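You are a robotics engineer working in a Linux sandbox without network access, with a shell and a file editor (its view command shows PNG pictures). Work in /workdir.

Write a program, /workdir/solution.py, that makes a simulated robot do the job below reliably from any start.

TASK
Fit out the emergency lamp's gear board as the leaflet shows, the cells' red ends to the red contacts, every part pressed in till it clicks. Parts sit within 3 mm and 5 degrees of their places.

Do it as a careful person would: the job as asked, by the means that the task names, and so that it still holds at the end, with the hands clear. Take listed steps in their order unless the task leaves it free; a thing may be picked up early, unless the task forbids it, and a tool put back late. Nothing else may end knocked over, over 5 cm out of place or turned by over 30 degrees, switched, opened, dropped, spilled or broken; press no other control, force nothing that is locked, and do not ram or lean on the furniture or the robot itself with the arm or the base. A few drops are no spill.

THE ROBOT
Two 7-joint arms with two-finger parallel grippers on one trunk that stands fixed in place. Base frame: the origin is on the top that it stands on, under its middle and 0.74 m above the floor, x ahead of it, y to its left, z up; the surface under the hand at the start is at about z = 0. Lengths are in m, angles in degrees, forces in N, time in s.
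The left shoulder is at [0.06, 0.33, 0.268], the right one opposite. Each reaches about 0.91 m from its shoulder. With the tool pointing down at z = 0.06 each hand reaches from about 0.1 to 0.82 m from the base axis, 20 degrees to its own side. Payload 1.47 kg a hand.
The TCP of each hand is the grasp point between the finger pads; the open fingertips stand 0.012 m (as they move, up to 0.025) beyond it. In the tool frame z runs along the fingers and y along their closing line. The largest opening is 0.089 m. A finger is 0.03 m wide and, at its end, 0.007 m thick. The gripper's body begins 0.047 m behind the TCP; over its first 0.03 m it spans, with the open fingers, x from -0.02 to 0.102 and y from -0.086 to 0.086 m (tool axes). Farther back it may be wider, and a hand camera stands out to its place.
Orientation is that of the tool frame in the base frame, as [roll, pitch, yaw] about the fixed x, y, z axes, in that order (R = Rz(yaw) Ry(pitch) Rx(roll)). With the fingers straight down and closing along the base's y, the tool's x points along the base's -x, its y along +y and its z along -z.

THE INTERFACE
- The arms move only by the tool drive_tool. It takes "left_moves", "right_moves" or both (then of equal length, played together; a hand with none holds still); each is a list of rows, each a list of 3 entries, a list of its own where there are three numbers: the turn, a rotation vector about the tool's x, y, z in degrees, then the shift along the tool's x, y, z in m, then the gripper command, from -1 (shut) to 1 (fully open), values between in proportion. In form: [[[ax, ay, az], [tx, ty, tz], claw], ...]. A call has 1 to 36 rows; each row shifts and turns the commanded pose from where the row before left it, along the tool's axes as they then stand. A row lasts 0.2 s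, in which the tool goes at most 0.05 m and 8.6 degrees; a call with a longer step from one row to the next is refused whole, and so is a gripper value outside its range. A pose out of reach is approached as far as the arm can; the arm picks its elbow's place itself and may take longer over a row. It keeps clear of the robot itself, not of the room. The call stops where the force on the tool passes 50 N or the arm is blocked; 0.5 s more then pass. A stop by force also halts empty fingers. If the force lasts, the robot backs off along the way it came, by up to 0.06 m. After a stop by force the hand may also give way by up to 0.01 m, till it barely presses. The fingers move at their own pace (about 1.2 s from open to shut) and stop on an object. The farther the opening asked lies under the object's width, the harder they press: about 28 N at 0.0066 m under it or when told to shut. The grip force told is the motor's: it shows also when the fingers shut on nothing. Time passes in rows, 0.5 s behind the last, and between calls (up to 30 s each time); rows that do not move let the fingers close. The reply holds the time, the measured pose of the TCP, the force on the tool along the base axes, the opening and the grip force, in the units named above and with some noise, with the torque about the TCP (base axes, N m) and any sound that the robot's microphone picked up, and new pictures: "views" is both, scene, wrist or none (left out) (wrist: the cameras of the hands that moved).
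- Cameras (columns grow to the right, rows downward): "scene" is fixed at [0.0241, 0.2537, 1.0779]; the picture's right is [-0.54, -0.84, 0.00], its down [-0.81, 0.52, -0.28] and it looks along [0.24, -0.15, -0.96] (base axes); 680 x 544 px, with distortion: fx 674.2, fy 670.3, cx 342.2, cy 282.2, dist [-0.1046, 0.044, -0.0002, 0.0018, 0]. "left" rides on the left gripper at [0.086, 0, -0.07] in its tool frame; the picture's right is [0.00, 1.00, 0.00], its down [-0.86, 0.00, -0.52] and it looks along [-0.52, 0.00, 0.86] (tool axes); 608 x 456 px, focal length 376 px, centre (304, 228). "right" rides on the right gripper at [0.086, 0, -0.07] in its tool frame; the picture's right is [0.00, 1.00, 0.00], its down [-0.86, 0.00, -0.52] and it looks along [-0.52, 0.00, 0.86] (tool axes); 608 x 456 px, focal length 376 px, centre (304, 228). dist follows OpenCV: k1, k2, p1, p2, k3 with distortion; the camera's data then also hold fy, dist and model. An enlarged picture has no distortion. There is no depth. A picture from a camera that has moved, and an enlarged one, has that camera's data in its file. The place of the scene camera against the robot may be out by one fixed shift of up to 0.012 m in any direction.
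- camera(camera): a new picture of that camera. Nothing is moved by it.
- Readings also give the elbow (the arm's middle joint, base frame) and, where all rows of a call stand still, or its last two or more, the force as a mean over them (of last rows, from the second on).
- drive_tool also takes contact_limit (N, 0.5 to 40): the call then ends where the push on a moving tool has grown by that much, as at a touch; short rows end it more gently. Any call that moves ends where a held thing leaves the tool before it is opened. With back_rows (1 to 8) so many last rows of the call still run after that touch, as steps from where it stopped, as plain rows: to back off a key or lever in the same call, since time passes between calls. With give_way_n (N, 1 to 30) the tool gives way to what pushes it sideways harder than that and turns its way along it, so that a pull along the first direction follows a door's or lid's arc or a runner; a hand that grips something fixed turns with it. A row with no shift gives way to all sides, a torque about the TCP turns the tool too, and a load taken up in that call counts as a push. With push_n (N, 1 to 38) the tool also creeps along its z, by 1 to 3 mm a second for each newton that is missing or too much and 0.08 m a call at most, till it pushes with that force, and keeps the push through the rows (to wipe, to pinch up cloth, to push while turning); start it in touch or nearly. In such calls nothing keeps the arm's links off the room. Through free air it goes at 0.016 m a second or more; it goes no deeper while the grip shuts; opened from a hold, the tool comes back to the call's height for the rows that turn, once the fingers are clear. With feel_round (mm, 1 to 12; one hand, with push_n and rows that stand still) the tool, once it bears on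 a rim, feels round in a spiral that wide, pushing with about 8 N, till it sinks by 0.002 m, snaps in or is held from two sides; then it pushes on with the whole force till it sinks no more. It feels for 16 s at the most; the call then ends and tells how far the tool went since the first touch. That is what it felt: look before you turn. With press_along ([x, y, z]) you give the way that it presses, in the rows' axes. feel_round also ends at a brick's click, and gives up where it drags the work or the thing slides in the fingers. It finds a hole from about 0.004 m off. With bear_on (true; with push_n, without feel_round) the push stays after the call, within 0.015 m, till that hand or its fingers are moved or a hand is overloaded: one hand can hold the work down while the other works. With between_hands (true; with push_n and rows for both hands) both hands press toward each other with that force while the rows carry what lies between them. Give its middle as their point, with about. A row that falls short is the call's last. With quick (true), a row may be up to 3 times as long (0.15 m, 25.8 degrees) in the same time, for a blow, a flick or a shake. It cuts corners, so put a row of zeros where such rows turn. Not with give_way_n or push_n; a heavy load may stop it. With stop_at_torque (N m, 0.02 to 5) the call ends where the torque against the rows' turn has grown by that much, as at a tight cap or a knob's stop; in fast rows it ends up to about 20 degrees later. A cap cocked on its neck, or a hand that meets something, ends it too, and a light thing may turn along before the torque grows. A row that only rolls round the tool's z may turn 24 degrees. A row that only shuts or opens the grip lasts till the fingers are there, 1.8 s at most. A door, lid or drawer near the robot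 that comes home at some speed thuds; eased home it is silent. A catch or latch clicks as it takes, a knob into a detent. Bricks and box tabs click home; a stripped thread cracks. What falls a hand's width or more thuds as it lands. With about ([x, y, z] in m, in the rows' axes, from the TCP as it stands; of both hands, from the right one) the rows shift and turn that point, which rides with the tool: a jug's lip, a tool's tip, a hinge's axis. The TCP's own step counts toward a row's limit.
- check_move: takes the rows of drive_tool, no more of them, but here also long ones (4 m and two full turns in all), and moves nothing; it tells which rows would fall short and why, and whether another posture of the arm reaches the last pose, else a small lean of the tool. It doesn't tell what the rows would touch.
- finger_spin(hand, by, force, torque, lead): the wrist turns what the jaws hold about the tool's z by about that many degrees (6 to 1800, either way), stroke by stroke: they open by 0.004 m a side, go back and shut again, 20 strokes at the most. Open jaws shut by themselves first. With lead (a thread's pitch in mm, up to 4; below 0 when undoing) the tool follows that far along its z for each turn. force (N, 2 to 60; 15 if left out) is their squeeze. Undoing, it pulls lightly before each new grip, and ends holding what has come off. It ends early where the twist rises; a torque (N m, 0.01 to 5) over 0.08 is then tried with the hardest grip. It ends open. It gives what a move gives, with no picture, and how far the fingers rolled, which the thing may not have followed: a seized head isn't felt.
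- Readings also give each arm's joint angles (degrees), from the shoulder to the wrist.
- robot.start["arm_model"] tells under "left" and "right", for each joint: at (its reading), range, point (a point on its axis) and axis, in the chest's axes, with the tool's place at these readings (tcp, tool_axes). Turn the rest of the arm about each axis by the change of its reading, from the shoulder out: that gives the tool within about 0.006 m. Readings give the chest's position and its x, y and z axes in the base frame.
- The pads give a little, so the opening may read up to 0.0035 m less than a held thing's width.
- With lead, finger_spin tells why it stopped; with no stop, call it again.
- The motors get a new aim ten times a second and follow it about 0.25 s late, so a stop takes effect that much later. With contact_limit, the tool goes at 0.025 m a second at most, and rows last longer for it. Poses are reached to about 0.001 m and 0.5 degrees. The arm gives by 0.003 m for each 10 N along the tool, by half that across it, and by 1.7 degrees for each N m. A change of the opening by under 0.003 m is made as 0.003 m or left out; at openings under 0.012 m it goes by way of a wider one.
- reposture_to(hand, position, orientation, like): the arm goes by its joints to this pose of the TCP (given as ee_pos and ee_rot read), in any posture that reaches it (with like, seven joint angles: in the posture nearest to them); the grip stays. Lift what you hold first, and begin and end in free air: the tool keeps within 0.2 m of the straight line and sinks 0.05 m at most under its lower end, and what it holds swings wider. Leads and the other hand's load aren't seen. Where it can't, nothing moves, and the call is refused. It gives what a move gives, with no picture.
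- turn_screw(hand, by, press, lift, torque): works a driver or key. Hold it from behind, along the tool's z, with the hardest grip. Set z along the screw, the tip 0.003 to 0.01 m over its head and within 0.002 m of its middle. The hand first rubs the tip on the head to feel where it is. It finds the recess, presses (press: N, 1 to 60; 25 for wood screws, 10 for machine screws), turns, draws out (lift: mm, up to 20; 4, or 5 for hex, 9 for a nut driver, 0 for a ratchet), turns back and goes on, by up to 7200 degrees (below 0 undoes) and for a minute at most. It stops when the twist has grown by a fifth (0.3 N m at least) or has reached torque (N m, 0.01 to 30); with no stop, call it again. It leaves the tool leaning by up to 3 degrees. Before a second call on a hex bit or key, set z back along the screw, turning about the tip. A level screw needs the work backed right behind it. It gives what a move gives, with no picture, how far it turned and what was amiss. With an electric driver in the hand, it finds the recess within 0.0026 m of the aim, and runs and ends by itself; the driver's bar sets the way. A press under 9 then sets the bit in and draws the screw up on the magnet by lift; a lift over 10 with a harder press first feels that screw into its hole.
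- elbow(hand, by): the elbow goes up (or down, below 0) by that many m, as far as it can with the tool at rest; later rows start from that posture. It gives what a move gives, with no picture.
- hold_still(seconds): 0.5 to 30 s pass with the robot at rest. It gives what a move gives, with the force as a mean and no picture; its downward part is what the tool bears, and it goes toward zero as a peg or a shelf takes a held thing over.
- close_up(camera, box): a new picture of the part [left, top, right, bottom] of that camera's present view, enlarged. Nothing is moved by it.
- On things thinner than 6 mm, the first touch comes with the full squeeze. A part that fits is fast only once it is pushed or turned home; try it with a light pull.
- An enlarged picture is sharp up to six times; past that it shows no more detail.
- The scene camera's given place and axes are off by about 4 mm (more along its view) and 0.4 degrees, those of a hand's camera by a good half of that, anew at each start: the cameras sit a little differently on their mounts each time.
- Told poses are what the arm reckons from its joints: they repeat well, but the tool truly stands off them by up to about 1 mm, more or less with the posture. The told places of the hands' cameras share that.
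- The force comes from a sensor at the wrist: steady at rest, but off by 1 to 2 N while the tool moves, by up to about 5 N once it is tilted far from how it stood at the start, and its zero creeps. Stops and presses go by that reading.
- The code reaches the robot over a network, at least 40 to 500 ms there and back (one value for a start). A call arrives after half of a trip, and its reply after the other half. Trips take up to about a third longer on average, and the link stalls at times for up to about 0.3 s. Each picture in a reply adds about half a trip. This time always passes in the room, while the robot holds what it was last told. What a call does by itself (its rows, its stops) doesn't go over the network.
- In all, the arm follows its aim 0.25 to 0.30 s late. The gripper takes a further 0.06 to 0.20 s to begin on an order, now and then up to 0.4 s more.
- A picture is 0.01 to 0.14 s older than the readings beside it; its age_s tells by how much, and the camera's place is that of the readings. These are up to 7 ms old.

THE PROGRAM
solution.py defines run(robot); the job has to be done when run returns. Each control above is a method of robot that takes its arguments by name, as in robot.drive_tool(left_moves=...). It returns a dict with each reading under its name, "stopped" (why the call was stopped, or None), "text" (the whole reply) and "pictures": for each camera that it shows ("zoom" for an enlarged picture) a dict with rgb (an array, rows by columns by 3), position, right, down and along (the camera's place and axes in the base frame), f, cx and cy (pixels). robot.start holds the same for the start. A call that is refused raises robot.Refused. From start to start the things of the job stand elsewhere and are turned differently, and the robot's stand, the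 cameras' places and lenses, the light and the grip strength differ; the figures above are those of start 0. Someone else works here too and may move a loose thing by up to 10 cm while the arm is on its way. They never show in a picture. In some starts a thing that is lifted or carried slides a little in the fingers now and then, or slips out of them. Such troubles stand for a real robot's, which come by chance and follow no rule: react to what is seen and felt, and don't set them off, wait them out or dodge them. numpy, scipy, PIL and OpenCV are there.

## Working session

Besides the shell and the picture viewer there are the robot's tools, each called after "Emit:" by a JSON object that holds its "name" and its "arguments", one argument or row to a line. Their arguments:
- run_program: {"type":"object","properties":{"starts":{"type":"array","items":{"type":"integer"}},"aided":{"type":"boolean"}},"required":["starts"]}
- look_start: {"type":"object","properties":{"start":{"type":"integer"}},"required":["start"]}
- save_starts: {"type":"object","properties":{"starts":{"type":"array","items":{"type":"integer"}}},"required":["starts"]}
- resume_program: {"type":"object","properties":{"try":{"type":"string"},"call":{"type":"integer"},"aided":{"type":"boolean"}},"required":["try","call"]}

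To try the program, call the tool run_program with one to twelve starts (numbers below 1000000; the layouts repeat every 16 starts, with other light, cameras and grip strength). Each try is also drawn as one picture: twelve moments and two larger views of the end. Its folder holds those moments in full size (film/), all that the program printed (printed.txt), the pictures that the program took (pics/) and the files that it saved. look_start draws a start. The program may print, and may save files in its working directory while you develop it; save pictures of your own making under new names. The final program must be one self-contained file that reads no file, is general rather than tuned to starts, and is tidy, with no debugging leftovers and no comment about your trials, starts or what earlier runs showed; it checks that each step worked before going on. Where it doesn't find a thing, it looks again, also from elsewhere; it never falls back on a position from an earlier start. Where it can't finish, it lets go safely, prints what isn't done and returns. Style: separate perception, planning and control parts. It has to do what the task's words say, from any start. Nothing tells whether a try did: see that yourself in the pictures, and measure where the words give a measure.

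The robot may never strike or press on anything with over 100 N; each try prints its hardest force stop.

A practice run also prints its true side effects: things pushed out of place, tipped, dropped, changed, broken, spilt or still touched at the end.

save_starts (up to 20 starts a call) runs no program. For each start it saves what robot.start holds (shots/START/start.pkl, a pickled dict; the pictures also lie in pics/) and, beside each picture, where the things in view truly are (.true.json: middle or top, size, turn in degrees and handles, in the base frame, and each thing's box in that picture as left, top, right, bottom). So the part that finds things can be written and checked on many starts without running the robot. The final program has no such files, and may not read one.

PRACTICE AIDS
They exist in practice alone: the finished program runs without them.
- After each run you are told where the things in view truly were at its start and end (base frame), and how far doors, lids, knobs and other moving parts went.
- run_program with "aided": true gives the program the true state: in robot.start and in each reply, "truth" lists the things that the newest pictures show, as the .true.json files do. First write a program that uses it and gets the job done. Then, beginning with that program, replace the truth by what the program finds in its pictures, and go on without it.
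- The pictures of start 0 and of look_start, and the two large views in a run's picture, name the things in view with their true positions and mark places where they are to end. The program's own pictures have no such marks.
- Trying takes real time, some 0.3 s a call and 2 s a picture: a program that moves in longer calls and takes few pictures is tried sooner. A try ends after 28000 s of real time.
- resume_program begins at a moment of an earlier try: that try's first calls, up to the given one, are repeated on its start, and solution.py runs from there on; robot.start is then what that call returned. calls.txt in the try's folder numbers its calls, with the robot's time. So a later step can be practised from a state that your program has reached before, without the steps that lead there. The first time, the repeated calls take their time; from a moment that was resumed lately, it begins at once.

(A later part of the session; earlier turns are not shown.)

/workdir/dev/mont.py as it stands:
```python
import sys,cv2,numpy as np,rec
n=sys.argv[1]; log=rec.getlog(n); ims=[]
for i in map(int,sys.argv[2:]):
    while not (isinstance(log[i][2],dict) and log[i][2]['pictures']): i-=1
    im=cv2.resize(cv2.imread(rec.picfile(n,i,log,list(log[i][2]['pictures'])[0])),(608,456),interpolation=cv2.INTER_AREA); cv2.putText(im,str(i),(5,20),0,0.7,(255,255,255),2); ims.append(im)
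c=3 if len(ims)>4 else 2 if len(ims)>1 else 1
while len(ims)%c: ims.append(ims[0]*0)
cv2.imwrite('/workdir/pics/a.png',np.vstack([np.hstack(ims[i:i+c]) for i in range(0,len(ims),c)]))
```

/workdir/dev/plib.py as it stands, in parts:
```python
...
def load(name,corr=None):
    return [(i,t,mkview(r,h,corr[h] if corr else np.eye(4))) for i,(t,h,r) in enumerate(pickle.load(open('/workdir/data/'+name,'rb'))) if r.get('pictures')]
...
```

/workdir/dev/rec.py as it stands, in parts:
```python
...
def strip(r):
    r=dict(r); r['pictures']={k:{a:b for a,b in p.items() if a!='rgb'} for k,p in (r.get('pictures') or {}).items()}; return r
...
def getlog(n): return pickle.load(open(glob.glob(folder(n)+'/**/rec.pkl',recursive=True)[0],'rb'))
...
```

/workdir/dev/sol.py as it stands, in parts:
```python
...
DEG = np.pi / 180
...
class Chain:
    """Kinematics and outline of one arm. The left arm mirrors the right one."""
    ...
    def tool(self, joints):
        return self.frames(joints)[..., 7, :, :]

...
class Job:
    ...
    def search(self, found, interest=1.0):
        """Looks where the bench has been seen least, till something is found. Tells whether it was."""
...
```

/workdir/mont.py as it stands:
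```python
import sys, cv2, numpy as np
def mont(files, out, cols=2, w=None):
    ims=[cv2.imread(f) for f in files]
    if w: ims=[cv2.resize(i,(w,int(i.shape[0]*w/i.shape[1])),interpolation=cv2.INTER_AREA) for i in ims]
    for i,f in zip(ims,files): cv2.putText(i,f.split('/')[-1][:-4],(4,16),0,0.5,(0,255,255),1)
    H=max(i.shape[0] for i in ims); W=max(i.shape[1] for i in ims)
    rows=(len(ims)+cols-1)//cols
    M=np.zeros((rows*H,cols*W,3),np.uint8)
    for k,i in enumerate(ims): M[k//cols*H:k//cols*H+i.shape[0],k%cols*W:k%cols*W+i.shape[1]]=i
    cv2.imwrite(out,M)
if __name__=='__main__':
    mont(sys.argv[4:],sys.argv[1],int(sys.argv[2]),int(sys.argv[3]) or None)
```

View /workdir/runs/023_start7/film.png

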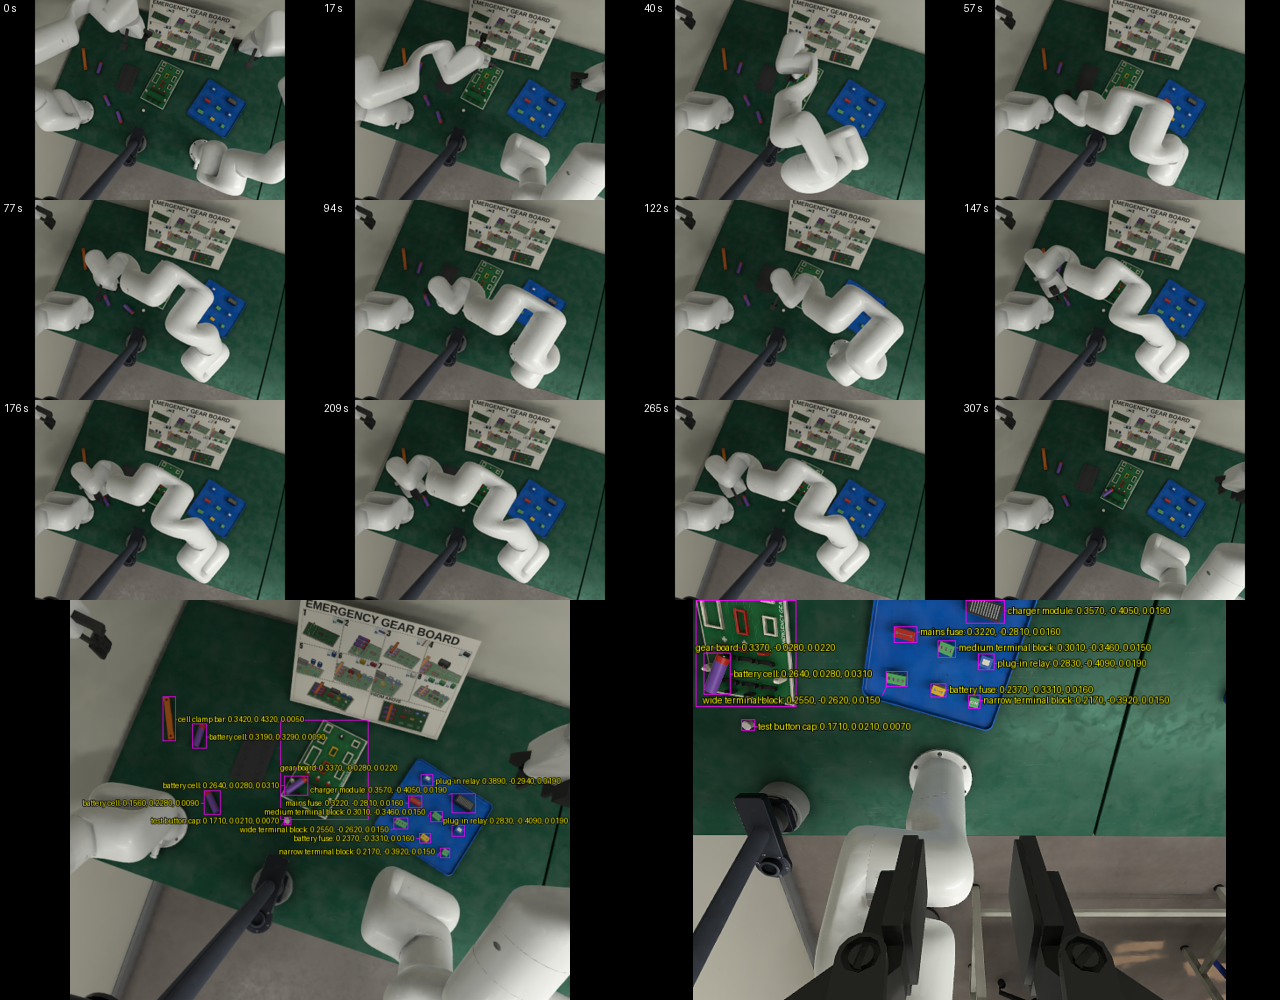

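```bash
cd /workdir/dev && cat > calls.py <<'E'
import rec,sys,numpy as np
np.set_printoptions(suppress=True,linewidth=200)
n=sys.argv[1]; a,b=int(sys.argv[2]),int(sys.argv[3]); name=sys.argv[4] if len(sys.argv)>4 else None
log=rec.getlog(n)
for i in range(a,min(b+1,len(log))):
    f,k,r=log[i]
    side=k.get('hand') or k.get('camera') or ('left' if 'left_moves' in k else 'right')
    rows=k.get(side+'_moves'); d=f"{len(rows)} rows {(np.sum([x[1] for x in rows],0)*1000).round(1)} claw {rows[0][2]:.2f} {({a:b for a,b in k.items() if 'moves' not in a}) or ''}" if rows else str(np.round(k.get('like',[]),0))
    if not isinstance(r,dict): print(i,f,side,d,np.round(k.get('position',0),3),'REFUSED',r); continue
    if side+'_ee_pos' not in r: print(i,f,k); continue
    extra=r['text'].split('time_s')[0].strip().replace('\n',' | ')
    T=[(t['centre'],t['yaw'],t['tilt']) for t in r.get('truth') or [] if name and name in t['name']]
    print(i,f[:5],side[0],d,'t',r['time_s'],(np.array(r[side+'_ee_pos'])*1000).round(1),'w',r[side+'_gripper_width'],'gf',r[side+'_gripper_force'],'F',r[side+'_contact_force'],r.get('heard') or '',extra[:170],T or '')
E
python calls.py 23.7 24 30 cell; python calls.py 23.7 41 44; python calls.py 23.7 54 66; python calls.py 23.3 16 19;  python calls.py 23.3 98 105
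```

```text
24 drive r 1 rows [-0.  0.  0.] claw -0.27 {'views': 'wrist'} t 51.3 [119.4 140.9  92.3] w 0.032 gf 0.0 F [0.1, 0.2, 0.2]   [([0.097, 0.13, 0.009], -141.0, 0), ([0.319, 0.329, 0.009], 3.0, 0), ([0.16, 0.224, 0.009], 45.0, 0), ([0.342, 0.432, 0.005], 119.0, 0), ([0.31, 0.165, 0.005], -90.0, 0)]
25 drive r 2 rows [-1.6 -5.6  0.1] claw -0.27  t 53.5 [114.6 144.7  92.3] w 0.032 gf 0.1 F [-0.1, -0.2, 0.3]   [([0.097, 0.13, 0.009], -141.0, 0), ([0.319, 0.329, 0.009], 3.0, 0), ([0.16, 0.224, 0.009], 45.0, 0), ([0.342, 0.432, 0.005], 119.0, 0), ([0.31, 0.165, 0.005], -90.0, 0)]
26 drive r 13 rows [-0.5  0.  61.3] claw -0.27 {'contact_limit': 5} t 57.0 [115.3 144.5  31.6] w 0.032 gf 0.1 F [-0.1, 0.1, 0.0]   [([0.097, 0.13, 0.009], -141.0, 0), ([0.319, 0.329, 0.009], 3.0, 0), ([0.16, 0.224, 0.009], 45.0, 0), ([0.342, 0.432, 0.005], 119.0, 0), ([0.31, 0.165, 0.005], -90.0, 0)]
27 close_up {'camera': 'right', 'box': [171, 243, 454, 456]}
28 drive r 1 rows [-0.  0.  0.] claw -1.00  t 59.2 [115.  144.3  31.6] w 0.018 gf 28.2 F [0.2, -0.1, 0.2]   [([0.097, 0.13, 0.009], -141.0, 0), ([0.319, 0.329, 0.009], 3.0, 0), ([0.16, 0.224, 0.009], 45.0, 0), ([0.342, 0.432, 0.005], 119.0, 0), ([0.31, 0.165, 0.005], -90.0, 0)]
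29 drive r 4 rows [  0.6  -0.  -68.4] claw -1.00  t 60.9 [114.9 144.6  99.7] w 0.018 gf 27.9 F [0.0, 0.2, -0.5]   [([0.097, 0.13, 0.077], -141.0, 0), ([0.319, 0.329, 0.009], 3.0, 0), ([0.16, 0.224, 0.009], 45.0, 0), ([0.342, 0.432, 0.005], 119.0, 0), ([0.31, 0.165, 0.005], -90.0, 0)]
30 repos r [ 68.   5.   5. 135.  -0.  40. -31.] t 62.9 [159.3 115.3 100. ] w 0.0 gf 22.3 F [2.0, -0.2, -0.1]   [([0.152, 0.097, 0.009], -113.0, 84), ([0.319, 0.329, 0.009], 3.0, 0), ([0.16, 0.224, 0.009], 45.0, 0), ([0.342, 0.432, 0.005], 119.0, 0), ([0.31, 0.165, 0.005], -90.0, 0)]
41 close_up {'camera': 'right', 'box': [171, 241, 456, 456]}
42 drive r 1 rows [0. 0. 0.] claw -1.00  t 90.6 [160.6 117.4  30.4] w 0.018 gf 27.7 F [-0.1, -0.1, 0.2]   
43 drive r 4 rows [ -0.3   0.  -68.3] claw -1.00  t 92.2 [160.5 117.5  98. ] w 0.018 gf 28.0 F [0.2, 0.0, -0.2]   
44 repos r [  67.   -0.   -5.  142.   -0.   39. -107.] t 94.2 [186.8  94.3  98.3] w 0.0 gf 22.6 F [0.0, -0.1, 0.4]   
54 close_up {'camera': 'right', 'box': [174, 242, 457, 454]}
55 drive r 1 rows [ 0. -0.  0.] claw -1.00  t 117.6 [185.  127.9  31.8] w 0.018 gf 27.9 F [0.2, 0.1, 0.4]   
56 drive r 4 rows [ -0.   -0.  -69.3] claw -1.00  t 119.3 [185.5 127.5 100.5] w 0.018 gf 27.8 F [0.1, 0.1, -0.3]   
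57 repos r [  67.   -1.   -4.  142.   -0.   39. -107.] t 122.3 [241.8  25.8  93.3] w 0.0 gf 22.5 F [-0.1, 0.1, 0.2]   
58 repos r [ 62.  19.  10. 114.   0.  55. -35.] t 127.4 [215.2 140.3 103.2] w 0.0 gf 22.8 F [0.3, 0.1, 0.3]   
59 repos r [67. 38. 12. 86.  1. 71. 33.] t 129.8 [163.9 228.4  95.6] w 0.0 gf 22.5 F [0.9, -0.2, 0.9]   
60 drive r 1 rows [-0.  0.  0.] claw -0.27  t 131.5 [163.9 228.4  95.6] w 0.032 gf 0.2 F [0.7, -0.2, 0.7]   
61 drive r 1 rows [-0.  0.  0.] claw -0.27 {'views': 'wrist'} t 132.5 [163.9 228.4  95.6] w 0.032 gf 0.1 F [1.0, -0.1, 0.7]   
62 drive r 3 rows [-15.8   0.1   4.6] claw -0.27  t 135.9 [152.3 216.1  96.7] w 0.032 gf 0.0 F [1.6, 0.1, 1.3]   
63 drive r 14 rows [33.1  0.  56.4] claw -0.27 {'contact_limit': 5} t 139.0 [152.5 217.   53.1] w 0.032 gf 0.0 F [1.7, 0.0, 1.5]   
64 close_up {'camera': 'right', 'box': [177, 86, 460, 299]}
65 drive r 1 rows [-0.  0.  0.] claw -1.00  t 141.2 [152.5 217.   53.3] w 0.0 gf 22.8 F [1.9, 0.1, 1.3]   
66 drive r 1 rows [-0.  0.  0.] claw -0.27  t 142.8 [152.5 217.   53.3] w 0.032 gf 0.0 F [1.9, 0.3, 1.4]   
16 drive l 1 rows [ 0. -0.  0.] claw -0.27  t 29.3 [445.6 131.1  92.8] w 0.0327 gf 0.1 F [0.0, 0.1, 0.0]   
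17 drive l 1 rows [ 0. -0.  0.] claw -0.27 {'views': 'wrist'} t 30.1 [445.6 131.1  92.8] w 0.0327 gf 0.1 F [0.1, -0.5, -0.2]   
18 drive l 1 rows [-0.2  2.   0.1] claw -0.27  t 32.3 [445.3 129.6  92.7] w 0.0327 gf 0.1 F [0.2, 0.0, 0.2]   
19 drive l 13 rows [-0.   0.  62.3] claw -0.27 {'contact_limit': 5} t 35.2 [445.1 129.3  48.1] w 0.0327 gf 0.1 F [0.1, -0.1, -0.1]   
98 drive r 1 rows [ 0. -0.  0.] claw -0.27 {'views': 'wrist'} t 149.8 [155.9 246.3  95.9] w 0.0315 gf 0.0 F [1.2, -0.5, -0.4]   
99 drive r 4 rows [ 0.  -1.  -1.4] claw -0.27  t 152.4 [155.2 247.5  97.8] w 0.0319 gf 0.0 F [0.0, 0.1, 0.1]   
100 drive r 13 rows [32.3  0.  56.4] claw -0.27 {'contact_limit': 5} t 154.8 [155.8 247.4  59.2] w 0.0319 gf 0.1 F [0.0, -0.2, 0.0]   
101 close_up {'camera': 'right', 'box': [193, 152, 409, 314]}
102 drive r 1 rows [-0.  0.  0.] claw -1.00  t 156.4 [155.9 247.4  59. ] w 0.0 gf 22.7 F [0.1, 0.1, 0.3]   
103 drive r 1 rows [-0.  0.  0.] claw -0.27  t 157.8 [155.9 247.4  59. ] w 0.0319 gf 0.2 F [0.2, -0.1, 0.2]   
104 drive r 4 rows [-32.3   0.  -56.4] claw -0.27  t 162.1 [155.3 247.2 123.9] w 0.0319 gf 0.0 F [0.4, -0.2, 0.0]   
105 reposture_to right [65. 52. 15. 63.  7. 90. 38.] [0.151 0.244 0.097] REFUSED it found no way there; nothing moved
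```

```bash
cd /workdir/dev && python mont.py 23.7 27 61 64 69
```

```text
(no output)
```

View /workdir/pics/a.png

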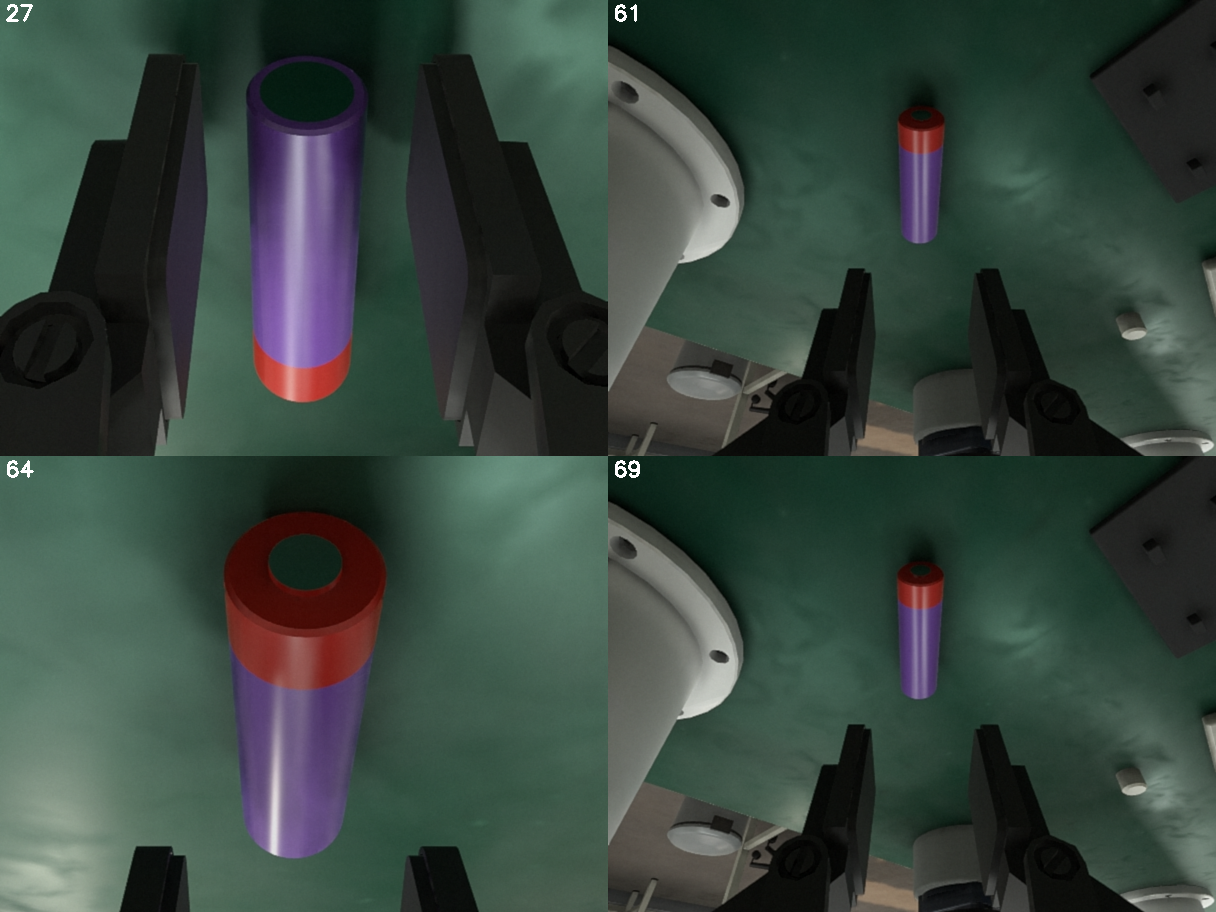

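```bash
cd /workdir/dev && python - <<'E'
import rec
for n,i in (('23.7',63),('23.3',19),('23.3',100),('23.7',30)):
    log=rec.getlog(n); r=log[i][2]; print(n,i,repr(r['stopped'])); print(r['text'][:1500]); print({k:v for k,v in r.items() if k not in('text','truth','pictures') and not k.startswith(('left','right','chest'))}); print([ (k,v) for k,v in log[i-1][2].items() if 'joint' in k])
E
```

```text
23.7 63 None
time_s: 139.0
left_ee_pos: [0.2801, 0.3704, 0.5277]
left_ee_rot: [179.9, -0.1, 0.1]
left_contact_force: [0.1, 0.0, 0.0]
left_torque: [-0.02, 0.02, -0.02]
left_gripper_width: 0.0887
left_gripper_force: 0.0
left_joint angles: [-7.9, -33.1, -1.2, 94.5, -0.6, 118.6, -9.1]
left_elbow: [-0.0549, 0.3149, 0.5419]
right_ee_pos: [0.1525, 0.217, 0.0531]
right_ee_rot: [-179.8, 30.4, 44.6]
right_contact_force: [1.7, 0.0, 1.5]
right_torque: [0.07, 0.11, -0.11]
right_gripper_width: 0.032
right_gripper_force: 0.0
right_joint angles: [65.5, 51.2, 13.5, 71.3, 5.2, 84.4, 30.2]
right_elbow: [0.157, -0.088, 0.412]
right hand out of reach, approached as far as the arm can: row 11 (row 11: the arm would meet the robot's body; short by 0.005 m and 0.0 degrees)
right joints allow a turn about the tool's z of: [160.0, -50.0]
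chest position: [-0.0, 0.0001, 0.268]
chest axes: [[1.0, 0.0, 0.0], [0.0, 1.0, 0.0], [0.0, 0.0, 1.0]]
{'stopped': None, 'time_s': 139.0, 'wall': 2.0670602321624756}
[('left_joint angles', [-7.9, -33.1, -1.2, 94.5, -0.6, 118.5, -9.1]), ('right_joint angles', [65.3, 47.8, 13.8, 69.9, 5.7, 89.1, 31.0]), ("right joints allow a turn about the tool's z of", [160.0, -60.0])]
23.3 19 "stopped in row 12 (left hand): the force on the tool changed by as much as was asked; the commanded pose now lies on the row's line, as far along as the tool got"
time_s: 35.2
left_ee_pos: [0.4451, 0.1293, 0.0481]
left_ee_rot: [179.8, -0.7, -1.7]
left_contact_force: [0.1, -0.1, -0.1]
left_torque: [0.04, 0.04, 0.0]
left_gripper_width: 0.0327
left_gripper_force: 0.1
left_joint angles: [29.6, 11.4, -2.0, 136.9, 0.5, 31.0, 25.6]
left_elbow: [0.156, 0.2771, 0.5449]
right_ee_pos: [0.2798, -0.3705, 0.528]
right_ee_rot: [-179.9, 0.0, 0.0]
right_contact_force: [-0.1, -0.4, 0.1]
right_torque: [0.06, -0.02, 0.0]
right_gripper_width: 0.0889
right_gripper_force: 0.1
right_joint angles: [-9.8, -33.0, -0.3, 94.3, -0.1, 118.7, -10.1]
right_elbow: [-0.054, -0.311, 0.5418]
left joints allow a turn about the tool's z of: [210.0, -190.0]
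chest position: [-0.0001, -0.0002, 0.268]
chest axes: [[1.0, 0.0, 0.0], [0.0, 1.0, 0.0], [0.0, 0.0, 1.0]]
stopped in row 12 (left hand): the force on the tool changed by as much as was asked; the commanded pose now lies on the row's line, as far along as the tool got
{'stopped': "stopped in row 12 (left hand): the force on the tool changed by as much as was asked; the commanded pose now lies on the row's line, as far along as the tool got", 'time_s': 35.2, 'stopped in row 12 (left hand)': "the force on the tool changed by as much as was asked; the commanded pose now lies on the row's line, as far along as the tool got", 'wall': 1.5794382095336914}
[('left_joint angles', [29.8, 5.3, -2.3, 135.3, 0.3, 39.0, 25.4]), ('right_joint angles', [-9.8, -33.1, -0.3, 94.3, -0.1, 118.7, -10.1]), ("left joints allow a turn about the tool's z of", [200.0, -150.0])]
23.3 100 None
time_s: 154.8
left_ee_pos: [0.2798, 0.3695, 0.528]
left_ee_rot: [180.0, -0.1, -0.3]
left_contact_force: [-0.3, -0.2, 0.4]
left_torque: [0.04, -0.02, 0.0]
left_gripper_width: 0.0327
left_gripper_force: 0.0
left_joint angles: [-9.1, -33.1, -0.5, 94.4, -0.3, 118.6, -10.0]
left_elbow: [-0.055, 0.3122, 0.542]
right_ee_pos: [0.1558, 0.2474, 0.0592]
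right_ee_rot: [-179.8, 29.8, 37.5]
right_contact_force: [0.0, -0.2, 0.0]
right_torque: [0.02, -0.02, 0.0]
right_gripper_width: 0.0319
right_gripper_force: 0.1
right_joint angles: [65.6, 56.0, 14.2, 62.2, 6.5, 86.5, 36.8]
right_elbow: [0.1609, -0.0779, 0.3899]
right hand out of reach, approached as far as the arm can: row 9 (row 9: the arm would meet the robot's body; short by 0.005 m and 0.0 degrees)
right joints allow a turn about the tool's z of: [140.0, 0.0]
chest position: [-0.0001, -0.0002, 0.268]
chest axes: [[1.0, 0.0, 0.0], [0.0, 1.0, 0.0], [0.0, 0.0, 1.0]]
{'stopped': None, 'time_s': 154.8, 'wall': 1.5960454940795898}
[('left_joint angles', [-9.1, -33.2, -0.5, 94.4, -0.3, 118.6, -10.0]), ('right_joint angles', [65.5, 53.2, 14.5, 60.6, 6.9, 90.5, 37.8]), ("right joints allow a turn about the tool's z of", [140.0, 0.0])]
23.7 30 'stopped (right hand): the held thing left the tool; the commanded pose is now the measured one'
time_s: 62.9
left_ee_pos: [0.2802, 0.3703, 0.5277]
left_ee_rot: [179.9, -0.1, 0.1]
left_contact_force: [0.0, 0.1, 0.0]
left_torque: [-0.02, 0.0, 0.0]
left_gripper_width: 0.0887
left_gripper_force: 0.0
left_joint angles: [-7.9, -33.1, -1.2, 94.5, -0.6, 118.6, -9.1]
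left_elbow: [-0.0549, 0.3149, 0.5419]
right_ee_pos: [0.1593, 0.1153, 0.1]
right_ee_rot: [179.9, -0.6, 74.4]
right_contact_force: [2.0, -0.2, -0.1]
right_torque: [0.0, 0.18, 0.0]
right_gripper_width: 0.0
right_gripper_force: 22.3
right_joint angles: [70.5, 8.0, 7.0, 130.5, -1.7, 41.0, 4.4]
right_elbow: [0.085, -0.2411, 0.5511]
chest position: [0.0001, -0.0, 0.268]
chest axes: [[1.0, -0.0001, -0.0001], [0.0001, 1.0, 0.0], [0.0001, 0.0, 1.0]]
stopped (right hand): the held thing left the tool; the commanded pose is now the measured one
{'stopped': 'stopped (right hand): the held thing left the tool; the commanded pose is now the measured one', 'time_s': 62.9, 'stopped (right hand)': 'the held thing left the tool; the commanded pose is now the measured one', 'wall': 1.5965728759765625}
[('left_joint angles', [-7.9, -33.1, -1.2, 94.5, -0.6, 118.6, -9.1]), ('right_joint angles', [79.2, 11.7, 4.3, 125.4, -1.6, 42.7, 45.7]), ("right joints allow a turn about the tool's z of", [130.0, -230.0])]
```

```bash
cd /workdir && grep -n -v "rival\|refit" runs/023_start5/printed.txt | cut -c1-150 | head -150
```

```text
1:version v021343
2:   4 search left [('cell', 1.0), ('cell', 1.0), ('cell', 0.9)]
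3:   4 plan right [210. 137.   8.] [ 79.  14.  -3. 124.  -2.  42.  80.] 3.0
4:   15 mount [-1.5  1.7  1.   0.1 -0.1  0. ]
5:   20 pick right [209.8 137.1  10.2] -4 4 0.94 lean 0 cost 0.9 True
7:   25 stopped stopped in row 4 (right hand): the held thing left the tool; the commanded pose is now the measured one 0.0
8:Setback with the cell: it slipped out of the fingers.
9:   25 at
10:   25 plan left [477. 304.   8.] [  4.   7.   0. 132.  -1.  42. -12.] 3.1
11:   36 mount [ 1.4 -0.2 -0.3 -0.1  0.1  0. ]
12:   41 pick left [476.8 305.9   9. ] 162 1 0.87 lean 0 cost 1.2 True
16:   53 board 0.89 [-0.1  0.   0.5 -0.   0.  -0. ]
17:   55 touch [-0.4  0.3 -6.4  0.1  0.1 -0.1] [0.2 0.4 1.8]
18:   62 top 6.1
19:   67 press 6.3 [-0.5 -2.3  7.7] 1
20:   70 check 0.99 [-0.   0.1  0.  -0.  -0.  -0.1] True
21:1. The cell is home.
22:   70 plan left [419.  22.  10.] [ 44.  14.  -1. 124.   0.  42. -58.] 2.0
23:   73 pick left [420.   23.2   9.5] 80 2 0.9 lean 0 cost 0.6 True
27:   83 board 0.86 [-0.  -0.1  0.2 -0.  -0.  -0. ]
28:   85 touch [-0.   0.3 -6.8  0.   0.2  0.1] [-0.3  0.   1.8]
29:   92 top 5.8
30:   97 press 6.5 [ 0.2 -1.   7.7] 1
31:   100 check 1.0 [ 0.  -0.1  0.1 -0.  -0.1 -0.3] True
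32:2. The cell is home.
33:   100 plan right [172. 148.   9.] [ 79.  15.  -2. 122.   1.  43.  92.] 1.8
34:   106 pick right [168.2 147.6   8.7] -16 1 0.94 lean 0 cost -0.4 True
38:   117 board 0.97 [-0.1 -0.1 -0.2  0.  -0.  -0. ]
39:   119 touch [-0.3 -0.3 -6.4 -0.   0.2 -0.2] [ 0.2 -0.4 -0.2]
40:   126 top 5.9
41:   131 press 6.5 [0.9 1.  9.5] 1
42:   134 check 0.99 [-0.1  0.1 -0.  -0.  -0.1  0. ] True
43:3. The cell is home.
44:   134 plan right [198. 268.   5.] [76. 36.  1. 90. -0. 54. 46.] 3.5
45:   138 pick right [219.3 281.5   5.4] -149 0 0.68 lean 0 cost 0.3 True
52:   149 board 0.96 [-0.2 -0.1  0.  -0.   0.  -0. ]
53:   151 touch [  0.3  -0.2 -10.5  -0.1   0.   -0.1] [-0.4 -0.3  0.9]
54:   153 wiggled [-1.1 -0.9 -8.4 -0.2 -0.2 -0.1] [-0.9 -0.2  2. ]
59:   158 board 0.97 [-0.3  0.2 -0.2  0.   0.  -0. ]
60:   160 touch [ -0.8  -1.2 -10.8  -0.1   0.1  -0.1] [-0.2  0.2  0.7]
61:   162 wiggled [-1.7 -0.2 -8.2 -0.1  0.  -0.1] [ 1.  -0.2 -0.4]
64:   167 board 0.92 [-0.3 -0.1 -0.  -0.   0.  -0. ]
65:   169 touch [-0.8 -0.4 -8.4  0.1  0.1 -0.1] [0.  0.  0.4]
66:   171 wiggled [-0.6 -0.1 -7.   0.1  0.1 -0.1] [-0.2  0.   0.3]
69:   176 board 0.94 [-0.2 -0.1  0.1 -0.  -0.  -0. ]
70:   178 touch [ 0.2 -0.2 -1.4  0.1  0.1  0.1] [-0.1 -0.1  1.1]
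71:   185 top 1.1
72:   189 press 1.2 [-3.2 -1.9 18.5] 1
73:   192 check 0.98 [-0.2 -0.   0.1  0.   0.2  0.1] True
74:4. The clamp bar is home.
75:   196 search right [('char', 0.8)]
76:   196 plan right [ 333. -382.   19.] [  -8.  -25.   -4.  165.   -2.   39. -111.] 1.6
77:   200 pick right [ 332.5 -382.7   19.3] 102 0 0.73 lean 0 cost 0.0 True
82:   211 board 0.94 [ 0.2 -0.2 -0.  -0.   0.  -0. ]
83:   213 touch [ 0.4 -0.4 -5.1 -0.2  0.2 -0.1] [-0.4 -0.4  0.5]
84:   215 wiggled [ 0.3 -0.2 -3.1  0.   0.1 -0. ] [ 0.4 -0.8 -0.3]
87:   220 board 0.93 [ 0.1 -0.1 -0.  -0.   0.   0. ]
88:   222 touch [ 0.6 -0.3 -4.7 -0.1  0.  -0. ] [-0.3 -0.1  0.2]
89:   224 wiggled [ 0.8 -0.4 -2.8 -0.1 -0.2 -0. ] [ 0.5 -2.4  0.3]
90:   231 top 1.1
91:   235 press 1.2 [-0.2 -1.3 16.6] 1
92:   238 check 0.98 [-0.5 -0.1  0.  -0.1  0.5  0.2] True
93:5. The charger module is home.
94:   238 plan right [ 313. -276.   18.] [ 11. -30.   1. 169.   2.  41. -92.] 1.2
95:   241 pick right [ 310.  -274.1   18.5] 103 1 0.93 lean 0 cost -0.4 True
97:   247 stopped stopped (right hand): the held thing left the tool; the commanded pose is now the measured one 0.0
98:Setback with the relay: it slipped out of the fingers.
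99:   247 at
100:   247 plan right [ 270. -426.   18.] [-24. -38.  -1. 174.   0.  45.  54.] 0.2
101:   251 pick right [ 270.2 -425.6   19. ] -80 0 0.89 lean 0 cost -0.2 True
104:   261 stopped stopped in row 5 (right hand): the held thing left the tool; the commanded pose is now the measured one 0.0
105:Setback with the relay: it slipped out of the fingers.
106:   261 at
107:   265 search right [('rela', 0.9)]
108:   265 plan left [177.  26.  11.] [ 79.   9.  -8. 128.  -2.  72.  -2.] 9.4
109:   272 plan right [182.  15.  13.] [111.   3. -36. 136.  -8.  53. -32.] 9.0
110:   279 plan left [177.  27.   9.] [128.  46. -67. 113.  25.  96. 149.] 15.7
111:   288 pick left [177.6  26.1  10. ] 16 90 1.0 lean 45 cost 13.4 False
112:Setback with the relay: the fingers met something on their way down.
113:   290 at
114:   290 plan left [178.  26.  10.] [ 76.  -5.  -7. 144.  -2.  55.  -3.] 16.7
115:   294 plan left [178.  25.  10.] [ 50. -15.  21. 157.   9.  37.  79.] 17.2
116:   297 plan right [189.  26.  23.] [106.   6. -32. 132.  -5.  56. -29.] 3.8
117:   304 plan left [177.  26.   8.] [ 65.  -5.   5. 145.  -1.  55.  -3.] 16.1
118:   312 plan left [178.  25.  10.] [ 96. -15. -28. 156. -11.  38.  94.] 18.3
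119:   315 pick left [177.9  25.8   8.7] 16 90 0.97 lean 0 cost 16.4 False
121:   327 plan left [400.  -0.   8.] [ 39.  22.   4. 109.   1.  63.  12.] 8.4
122:   330 pick left [400.4  -0.8   9.2] 59 89 0.89 lean -15 cost 6.9 False
124:   342 plan right [ 398. -103.   16.] [ 33.   1.   1. 140.   0.  39.  64.] 1.4
125:   348 pick right [ 398.9 -102.4   15.1] 150 1 0.87 lean 0 cost -0.4 True
129:   358 board 0.97 [-0.   0.   0.5  0.2  0.1 -0. ]
130:   360 touch [  0.1   0.1 -31.5  -0.1   0.5  -0. ] [-0.2 -0.2  1.1]
133:   365 board 0.96 [-0.1  0.   0.3  0.2  0.1 -0. ]
134:   367 touch [  0.6   0.  -31.6  -0.2  -0.6  -0.1] [-0.3 -0.1  1.5]
138:   372 board 0.97 [-0.   0.1  0.4  0.2  0.1 -0. ]
139:   374 touch [  0.4  -0.3 -31.7  -0.2  -0.1  -0.1] [-0.1 -0.3  1. ]
143:   379 board 0.97 [-0.2  0.   0.3  0.2  0.1 -0. ]
144:   381 touch [  0.5   0.  -31.4  -0.2  -0.1  -0.1] [-0.6 -0.2  1.3]
145:   382 felt [  3.2  -1.4 -31.2  -0.2  -0.3   0.9]
148:   387 board 0.96 [ 0.  -0.   0.4  0.2  0.1 -0. ]
149:   389 touch [ -0.5  -0.1 -31.5  -0.1   0.1  -0.9] [-0.3 -0.2  1.2]
150:   390 felt [ -1.4  -3.  -31.4  -0.4   0.5   0. ]
151:Setback with the relay: it doesn't go into its seat.
152:   391 at
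153:   397 plan right [399. -24.  15.] [ 39.   9.   3. 131.  -1.  40. -39.] -0.5
154:   400 pick right [399.2 -24.8  14.3] 82 1 0.94 lean 0 cost -0.7 True
158:   410 board 0.96 [-0.  -0.1  0.4  0.2  0.1  0. ]
159:   412 touch [  0.9  -0.  -30.7  -0.2   0.1  -0.1] [-0.2 -0.1  1.1]
162:   417 board 0.96 [-0.1 -0.2  0.3  0.2  0.1  0. ]
163:   419 touch [  0.8   0.  -31.1  -0.4  -1.1  -0.1] [-0.5 -0.1  1.5]
167:   424 board 0.97 [ 0.2  0.3  0.2  0.2  0.1 -0. ]
168:   426 touch [  0.7   0.3 -31.3  -0.2  -0.6  -0.2] [-0.5  0.1  1.2]
171:   431 board 0.96 [ 0.1  0.3  0.2  0.2  0.1 -0. ]
172:   433 touch [  1.2  -0.4 -31.3  -0.3  -0.8  -0.2] [-0.3 -0.4  0.8]
173:   434 felt [  0.4  -2.5 -31.2  -0.7  -0.7   1.2]
177:   439 board 0.95 [ 0.1  0.1  0.3  0.2  0.1 -0. ]
178:   441 touch [ -1.4  -2.6 -31.6   0.1  -0.5  -1.3] [-0.1 -0.4  1. ]
179:   442 felt [ -0.9  -5.2 -31.6   0.1  -0.3  -0.4]
180:Setback with the relay: it doesn't go into its seat.
181:   443 at
182:   449 plan right [ 400. -150.   14.] [ 27.  -3.   0. 146.   1.  37. -56.] -0.5
183:   452 pick right [ 400.3 -150.3   15. ] 82 1 0.89 lean 0 cost -0.5 True
187:   463 board 0.94 [ 0.1  0.   0.2  0.2  0.1 -0. ]
188:   465 touch [  0.6   0.1 -31.3  -0.2   0.   -0.1] [ 0.  -0.2  0.9]
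192:   470 board 0.97 [-0.3 -0.1  0.2  0.2  0.1 -0. ]
193:   472 touch [  0.2  -0.  -31.1  -0.1  -0.3  -0.2] [-0.2 -0.3  1.4]
197:   477 board 0.94 [ 0.1  0.1  0.3  0.2  0.1 -0. ]
198:   479 touch [  0.2   0.1 -31.5  -0.2  -0.8  -0.2] [ 0.1 -0.3  1.2]
202:   484 board 0.93 [ 0.   0.   0.3  0.2  0.1 -0. ]
203:   486 touch [  0.3  -0.3 -31.2  -0.1  -0.6  -0.2] [-0.2 -0.2  1.3]
204:   487 felt [ -0.4  -2.7 -30.8  -0.3  -0.2   1.4]
208:   492 board 0.95 [ 0.   0.2  0.2  0.2  0.1 -0. ]
209:   494 touch [ -1.8  -2.2 -31.4  -0.   -0.1  -1.2] [ 0.3 -0.3  0.8]
210:   495 felt [ -2.7  -0.1 -31.3   0.    0.1  -1.9]
211:Setback with the relay: it doesn't go into its seat.
212:   496 at
213:   502 plan right [ 376. -100.   15.] [ 45.  -2.  -9. 145.  -1.  37. -46.] -0.5
214:   505 pick right [375.7 -99.8  15.2] 82 1 0.9 lean 0 cost -0.5 True
218:   515 board 0.96 [ 0.1  0.1  0.1  0.1  0.1 -0. ]
219:   517 touch [  0.2   1.1 -31.1   0.1   0.   -0.1] [ 0.2 -0.5  1.5]
222:   522 board 0.97 [-0.1 -0.   0.3  0.2  0.1  0. ]
223:   524 touch [  0.5  -0.3 -31.4  -0.3  -0.5  -0.1] [ 0.2 -0.4  1.3]
227:   529 board 0.95 [0.2 0.1 0.3 0.2 0.1 0. ]
228:   531 touch [ -0.3   0.  -31.5  -0.3  -0.4  -0.1] [-0.1 -0.6  1.5]
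232:   536 board 0.96 [-0.1  0.1  0.3  0.2  0.1 -0. ]
233:   538 touch [  1.   -0.  -31.6  -0.2  -0.6  -0.1] [ 0.2 -0.7  1.2]
234:   539 felt [ -0.1  -2.5 -31.4  -0.4  -0.5   0.7]
237:   544 board 0.97 [-0.  -0.   0.4  0.2  0.1 -0. ]
238:   546 touch [ -0.9  -1.9 -31.3  -0.   -0.3  -0.7] [ 0.1 -0.5  1.6]
239:   547 felt [  1.8  -3.2 -30.8  -0.   -0.5   0.2]
```

```bash
cd /workdir && grep -n -v "rival" runs/023_start4/printed.txt | cut -c1-150 | sed -n 1,112p; grep -n "Setback\|felt\|lost" runs/023_start[02]/printed.txt
```

```text
1:version v021343
2:   0 plan left [460. 426.  12.] [-12.  -4.  -1. 147.  -1.  34.   6.] 3.6
3:   11 mount [ 1.2  0.4  2.9  0.1 -0.1 -0.1]
4:   15 pick left [461.7 426.3   8.6] 20 1 0.92 lean 0 cost 0.7 True
5:   18 refit 0.98 [-0.  -0.2  0.   0.  -0.4  0. ]
6:   22 refit 1.0 [-0.   0.1  0.1  0.  -0.   0.3]
7:   25 refit 1.0 [-0.  -0.  -0.   0.   0.   0.1]
8:   25 board 0.97 [-0.   0.2  0.3 -0.1  0.1 -0. ]
9:   27 touch [-0.1  0.  -6.4 -0.1  0.3 -0. ] [-1.3  0.5  0.4]
10:   34 top 6.0
11:   39 press 6.9 [ 1.  -1.6  8.6] 1
12:   42 check 1.0 [ 0.2  0.1  0.   0.   0.1 -0.1] True
13:1. The cell is home.
14:   42 plan left [465. 267.   9.] [  8.  -3.   3. 146.  -1.  36.  21.] 3.0
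15:   45 pick left [463.7 267.    8.8] 9 0 0.91 lean 0 cost 0.7 True
16:   48 refit 0.99 [-0.3 -0.3 -0.1 -0.  -0.5 -0. ]
17:   52 refit 0.99 [-0.   0.1  0.   0.   0.1  0.4]
18:   55 refit 1.0 [-0.  -0.   0.   0.  -0.   0.1]
19:   55 board 0.97 [ 0.2  0.1 -0.  -0.   0.   0. ]
20:   57 touch [-0.2 -0.2 -6.4  0.   0.3  0. ] [-0.4  1.2  1.9]
21:   64 top 5.7
22:   69 press 6.5 [ 0.3 -1.   9.5] 1
23:   72 check 1.0 [ 0.1 -0.   0.1  0.   0.  -0.1] True
24:2. The cell is home.
25:   72 plan left [156.  36.   9.] [ 67. -19.   5. 161.   3.  36. 161.] 0.9
26:   76 pick left [158.1  37.2   9.1] 91 3 0.92 lean 0 cost 0.6 True
27:   79 refit 0.98 [-0.2  0.1 -0.2  0.1 -0.1 -0. ]
28:   84 refit 0.92 [ 0.2 -0.1 -0.1 -0.  -0.   0.3]
29:   87 refit 0.98 [-0.1  0.  -0.  -0.  -0.   0.1]
30:   87 board 0.95 [ 0.2 -0.1 -0.1  0.  -0.  -0. ]
31:   89 touch [-0.  -0.6 -6.2 -0.  -0.1  0. ] [-1.4  0.6  2.5]
32:   96 top 6.5
33:   101 press 6.9 [ 0.2 -1.7  9.6] 1
34:   104 check 0.99 [ 0.1  0.   0.1  0.   0.1 -0.2] True
35:3. The cell is home.
36:   104 plan left [297. 389.   5.] [-13. -34.  -1. 172.  -1.  43.  16.] 1.9
37:   107 pick left [284.5 383.    7.2] 30 0 0.52 lean 0 cost 0.3 True
38:   110 refit 0.66 [ 0.2 -0.2 -0.7 -0.  -0.3 -0. ]
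40:   114 refit 0.48 [-0.  -0.1 -0.1  0.   0.2  0.2]
42:   117 refit 0.51 [-0.1 -0.1 -0.1  0.   0.2  0.3]
44:   117 board 0.86 [-0.1  0.2 -0.1  0.  -0.   0. ]
45:   119 touch [ -0.4   0.1 -11.    0.2  -0.1   0. ] [-0.7  0.5  1.4]
46:   121 refit 0.48 [-0.1 -0.  -0.1 -0.   0.   0. ]
48:   124 refit 0.5 [-0.1 -0.  -0.1 -0.   0.   0. ]
50:   124 board 0.87 [0.3 0.3 0.1 0.  0.  0. ]
51:   126 touch [ -0.3  -0.2 -10.8   0.2  -0.    0. ] [-0.5  0.3  0.7]
52:   128 wiggled [-1.7 -0.4 -9.   0.1 -0.1 -0.1] [0.3 0.  0.9]
53:   130 refit 0.44 [ 0.1  0.  -0.1  0.   1.3  0. ]
55:   133 refit 0.51 [ 0.1 -0.  -0.   0.   1.8  0. ]
57:   133 board 0.86 [ 0.  -0.1  0.  -0.  -0.   0. ]
58:   135 touch [ -2.3  -0.1 -10.9   0.   -0.2  -0. ] [0.1 0.9 0.8]
59:   137 wiggled [-3.4 -0.1 -9.7  0.  -0.2 -0. ] [-0.3  1.   1.5]
60:   139 refit 0.49 [-0.1  0.   0.1  0.   0.9 -0. ]
62:   142 refit 0.52 [-0.2  0.   0.1  0.   0.9  0. ]
64:   142 board 0.87 [-0.4  0.1  0.   0.  -0.   0. ]
65:   144 touch [ -2.2   0.1 -10.9  -0.2   0.   -0. ] [-0.5  0.5  0.4]
66:   146 wiggled [-4.1  0.5 -9.7 -0.1 -0.1 -0. ] [-0.1  0.5  1.6]
67:   147 stopped stopped in row 3 (left hand): it sank and bears again, or is held from two sides; the commanded pose is now the measured one 0.0158
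68:   147 felt [ 1.  -0.8 -3.4  0.3 -0.6 -0.9]
69:   154 top 4.8
70:   162 press 0.3 [-2.6  0.3 40.6] 0
71:   165 check 0.66 [-0.2  1.2  0.1 -0.  -0.1  0.9] False
72:Setback with the clamp bar: it has not clicked.
73:   165 at
74:   169 top 5.1
75:   177 press 0.3 [-2.2 -0.1 40.9] 0
76:   180 check 0.65 [-0.   1.2  0.1 -0.  -0.   1. ] False
77:Setback with the clamp bar: it has not clicked.
78:   180 at
79:   184 top 4.9
80:   192 press 0.3 [-1.8  2.4 41. ] 0
81:   195 check 0.65 [-0.5  1.1  0.2 -0.  -0.2  1.2] False
82:4. The clamp bar is home.
83:   200 search right []
84:Setback with the charger module: the right arm refused a move: it found no way there; nothing moved.
85:   201 at
86:Setback with the charger module: the right arm refused a move: it found no way there; nothing moved.
87:   202 at
88:Setback with the charger module: the right arm refused a move: it found no way there; nothing moved.
89:   203 at
90:Setback with the charger module: the right arm refused a move: it found no way there; nothing moved.
91:   204 at
92:Setback with the charger module: the right arm refused a move: it found no way there; nothing moved.
93:   205 at
94:Setback with the charger module: the right arm refused a move: it found no way there; nothing moved.
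95:   206 at
96:   210 search right [('char', 1.0), ('char', 0.5)]
97:   210 plan right [ 337. -299.   12.] [  3. -25.   4. 165.   0.  39. 110.] 1.3
98:   219 mount [-0.4  0.2 -6.  -0.1  0.2  0.1]
99:   224 pick right [ 334.6 -298.5   19.2] -102 0 0.96 lean 0 cost -0.3 True
100:   227 refit 0.96 [ 0.  -0.1  0.3  0.1 -0.1 -0. ]
101:   232 board lost 0.42 0.6540084388185654
102:   232 refit 1.0 [-0.2 -0.2  0.4 -0.1 -0.  -0.2]
103:Setback with the charger module: the board has moved.
104:   232 at
105:   242 search right [('char', 0.5), ('char', 0.4)]
106:   242 plan right [ 103. -294.   18.] [ 83. -66. -51. 176. -33.  94.  32.] 9.6
107:Setback with the charger module: the right arm refused a move: it found no way there; nothing moved.
108:   244 at
109:   244 plan right [ 103. -294.   18.] [ 83. -66. -51. 176. -33.  94.  32.] 9.3
110:Setback with the charger module: the right arm refused a move: it found no way there; nothing moved.
111:   245 at
112:   245 plan right [ 103. -294.   18.] [ 83. -66. -51. 176. -33.  94.  32.] 9.3
113:Setback with the charger module: the right arm refused a move: it found no way there; nothing moved.
114:   246 at
115:   246 plan right [ 103. -294.   18.] [ 83. -66. -51. 176. -33.  94.  32.] 9.3
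116:Setback with the charger module: the right arm refused a move: it found no way there; nothing moved.
117:   247 at
118:   247 plan right [ 103. -294.   18.] [ 83. -66. -51. 176. -33.  94.  32.] 9.3
119:Setback with the charger module: the right arm refused a move: it found no way there; nothing moved.
120:   248 at
121:Not done: charger module, relay, relay, mains fuse, battery fuse, button cap, medium terminal block, wide terminal block, narrow terminal block
runs/023_start0/printed.txt:29:   91 board lost 0.38 0.9991778569471088
runs/023_start0/printed.txt:69:   197 felt [-9.2 -1.   1.8  2.2  0.8 -3.4]
runs/023_start0/printed.txt:109:   293 felt [-1.1 -5.4 -2.2 -1.7 -0.   1.2]
runs/023_start2/printed.txt:4:   8 board lost 0.44 0.9391044776119403
runs/023_start2/printed.txt:5:   11 board lost 0.12 0.9785074626865672
runs/023_start2/printed.txt:105:Setback with the battery fuse: the board has moved.
runs/023_start2/printed.txt:153:   437 board lost 0.58 0.48583087735207436
```

```bash
cd /workdir/dev && cat > guard.py <<'E'
import rec,glob,pickle,sys,numpy as np,re
from sol import *
import sol
np.set_printoptions(suppress=True,linewidth=220)
ok=[];bad=[]
for d in sorted(glob.glob('/workdir/runs/*')):
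    f=glob.glob(d+'/**/rec.pkl',recursive=True)
    if not f: continue
    try: log=pickle.load(open(f[0],'rb'))
    except Exception as e: continue
    if 'arm_model' not in log[0][2]: continue
    start=log[0][2]; last=start
    for i,(fn,k,r) in enumerate(log):
        side=k.get('hand') or ('left' if 'left_moves' in k else 'right' if 'right_moves' in k else None)
        if not side: continue
        o='left' if side=='right' else 'right'
        if isinstance(r,str):
            if fn=='reposture_to' and 'like' in k: bad.append((d[14:],i,side,np.array(k['like'],float),np.array(last[o+'_joint angles']),'refused '+r[:40],np.array(last[side+'_joint angles'])))
            continue
        if side+'_joint angles' not in r: continue
        last=r
        m=re.search(r'out of reach.*',r['text'])
        (bad if m else ok).append((d[14:],i,side,np.array(r[side+'_joint angles']),np.array(r[o+'_joint angles']),m.group(0)[50:] if m else fn,r[side+'_gripper_width']))
pickle.dump((ok,bad,start),open('/workdir/data/guard.pkl','wb'))
print(len(ok))
seen=set()
for b in bad:
    key=(b[0],tuple(b[3].round(0)))
    if key in seen: continue
    seen.add(key); ch=Chain(b[2],start); print(b[0],b[1],b[2],b[3].round(0),(ch.tool(b[3]*DEG)[:3,3]*1000).round(),b[5][:110],b[6].round() if 'refused' in b[5] else '')
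E
python guard.py
```

```text
3513
023_start3 100 right [66. 56. 14. 62.  6. 86. 37.] [155. 247.  58.] w 9 (row 9: the arm would meet the robot's body; short by 0.005 m and 0.0 degrees) 
023_start3 105 right [65. 52. 15. 63.  7. 90. 38.] [151. 244.  97.] refused it found no way there; nothing moved [65. 52. 15. 58.  7. 94. 39.]
023_start4 201 right [ -18.  -72.   -8.  163.   11.   95. -110.] [ 200. -326.  233.] refused it found no way there; nothing moved [ -22.  -38.  -34.  143.   -7.   86. -136.]
023_start4 244 right [ 83. -66. -51. 176. -33.  94.  32.] [ 111. -286.   93.] refused it found no way there; nothing moved [ 61. -32. -21. 147.  -4.  78. -33.]
023_start7 63 right [66. 51. 14. 71.  5. 84. 30.] [152. 217.  53.] w 11 (row 11: the arm would meet the robot's body; short by 0.005 m and 0.0 degrees) 
023_start7 71 right [67. 42. 12. 87.  0. 64. 32.] [164. 228.  43.] w 12 (row 12: the arm would meet the robot's body; short by 0.005 m and 0.0 degrees) 
023_start7 79 right [67. 42. 13. 86.  0. 66. 33.] [161. 232.  53.] w 10 (row 10: the arm would meet the robot's body; short by 0.004 m and 0.0 degrees) 
023_start7 87 right [65. 52. 15. 70.  4. 85. 32.] [148. 221.  59.] w 9 (row 9: the arm would meet the robot's body; short by 0.004 m and 0.0 degrees) 
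023_start7 95 right [67. 43. 13. 85. -1. 66. 33.] [163. 236.  53.] w 10 (row 10: the arm would meet the robot's body; short by 0.003 m and 0.0 degrees) 
023_start7 104 right [  64.   42.   17.   86.   -3.   66. -145.] [159. 232.  53.] w 10 (row 10: the arm would meet the robot's body; short by 0.005 m and 0.0 degrees) 
023_start7 112 right [  63.   44.   18.   84.   -4.   67. -145.] [164. 237.  52.] w 10 (row 10: the arm would meet the robot's body; short by 0.004 m and 0.0 degrees) 
023_start7 120 right [  62.   45.   20.   82.   -6.   68. -144.] [169. 241.  51.] w 10 (row 10: the arm would meet the robot's body; short by 0.005 m and 0.0 degrees) 
023_start7 129 right [68. 44. 11. 83.  1. 68. 32.] [167. 240.  52.] w 11 (row 11: the arm would meet the robot's body; short by 0.005 m and 0.0 degrees) 
```

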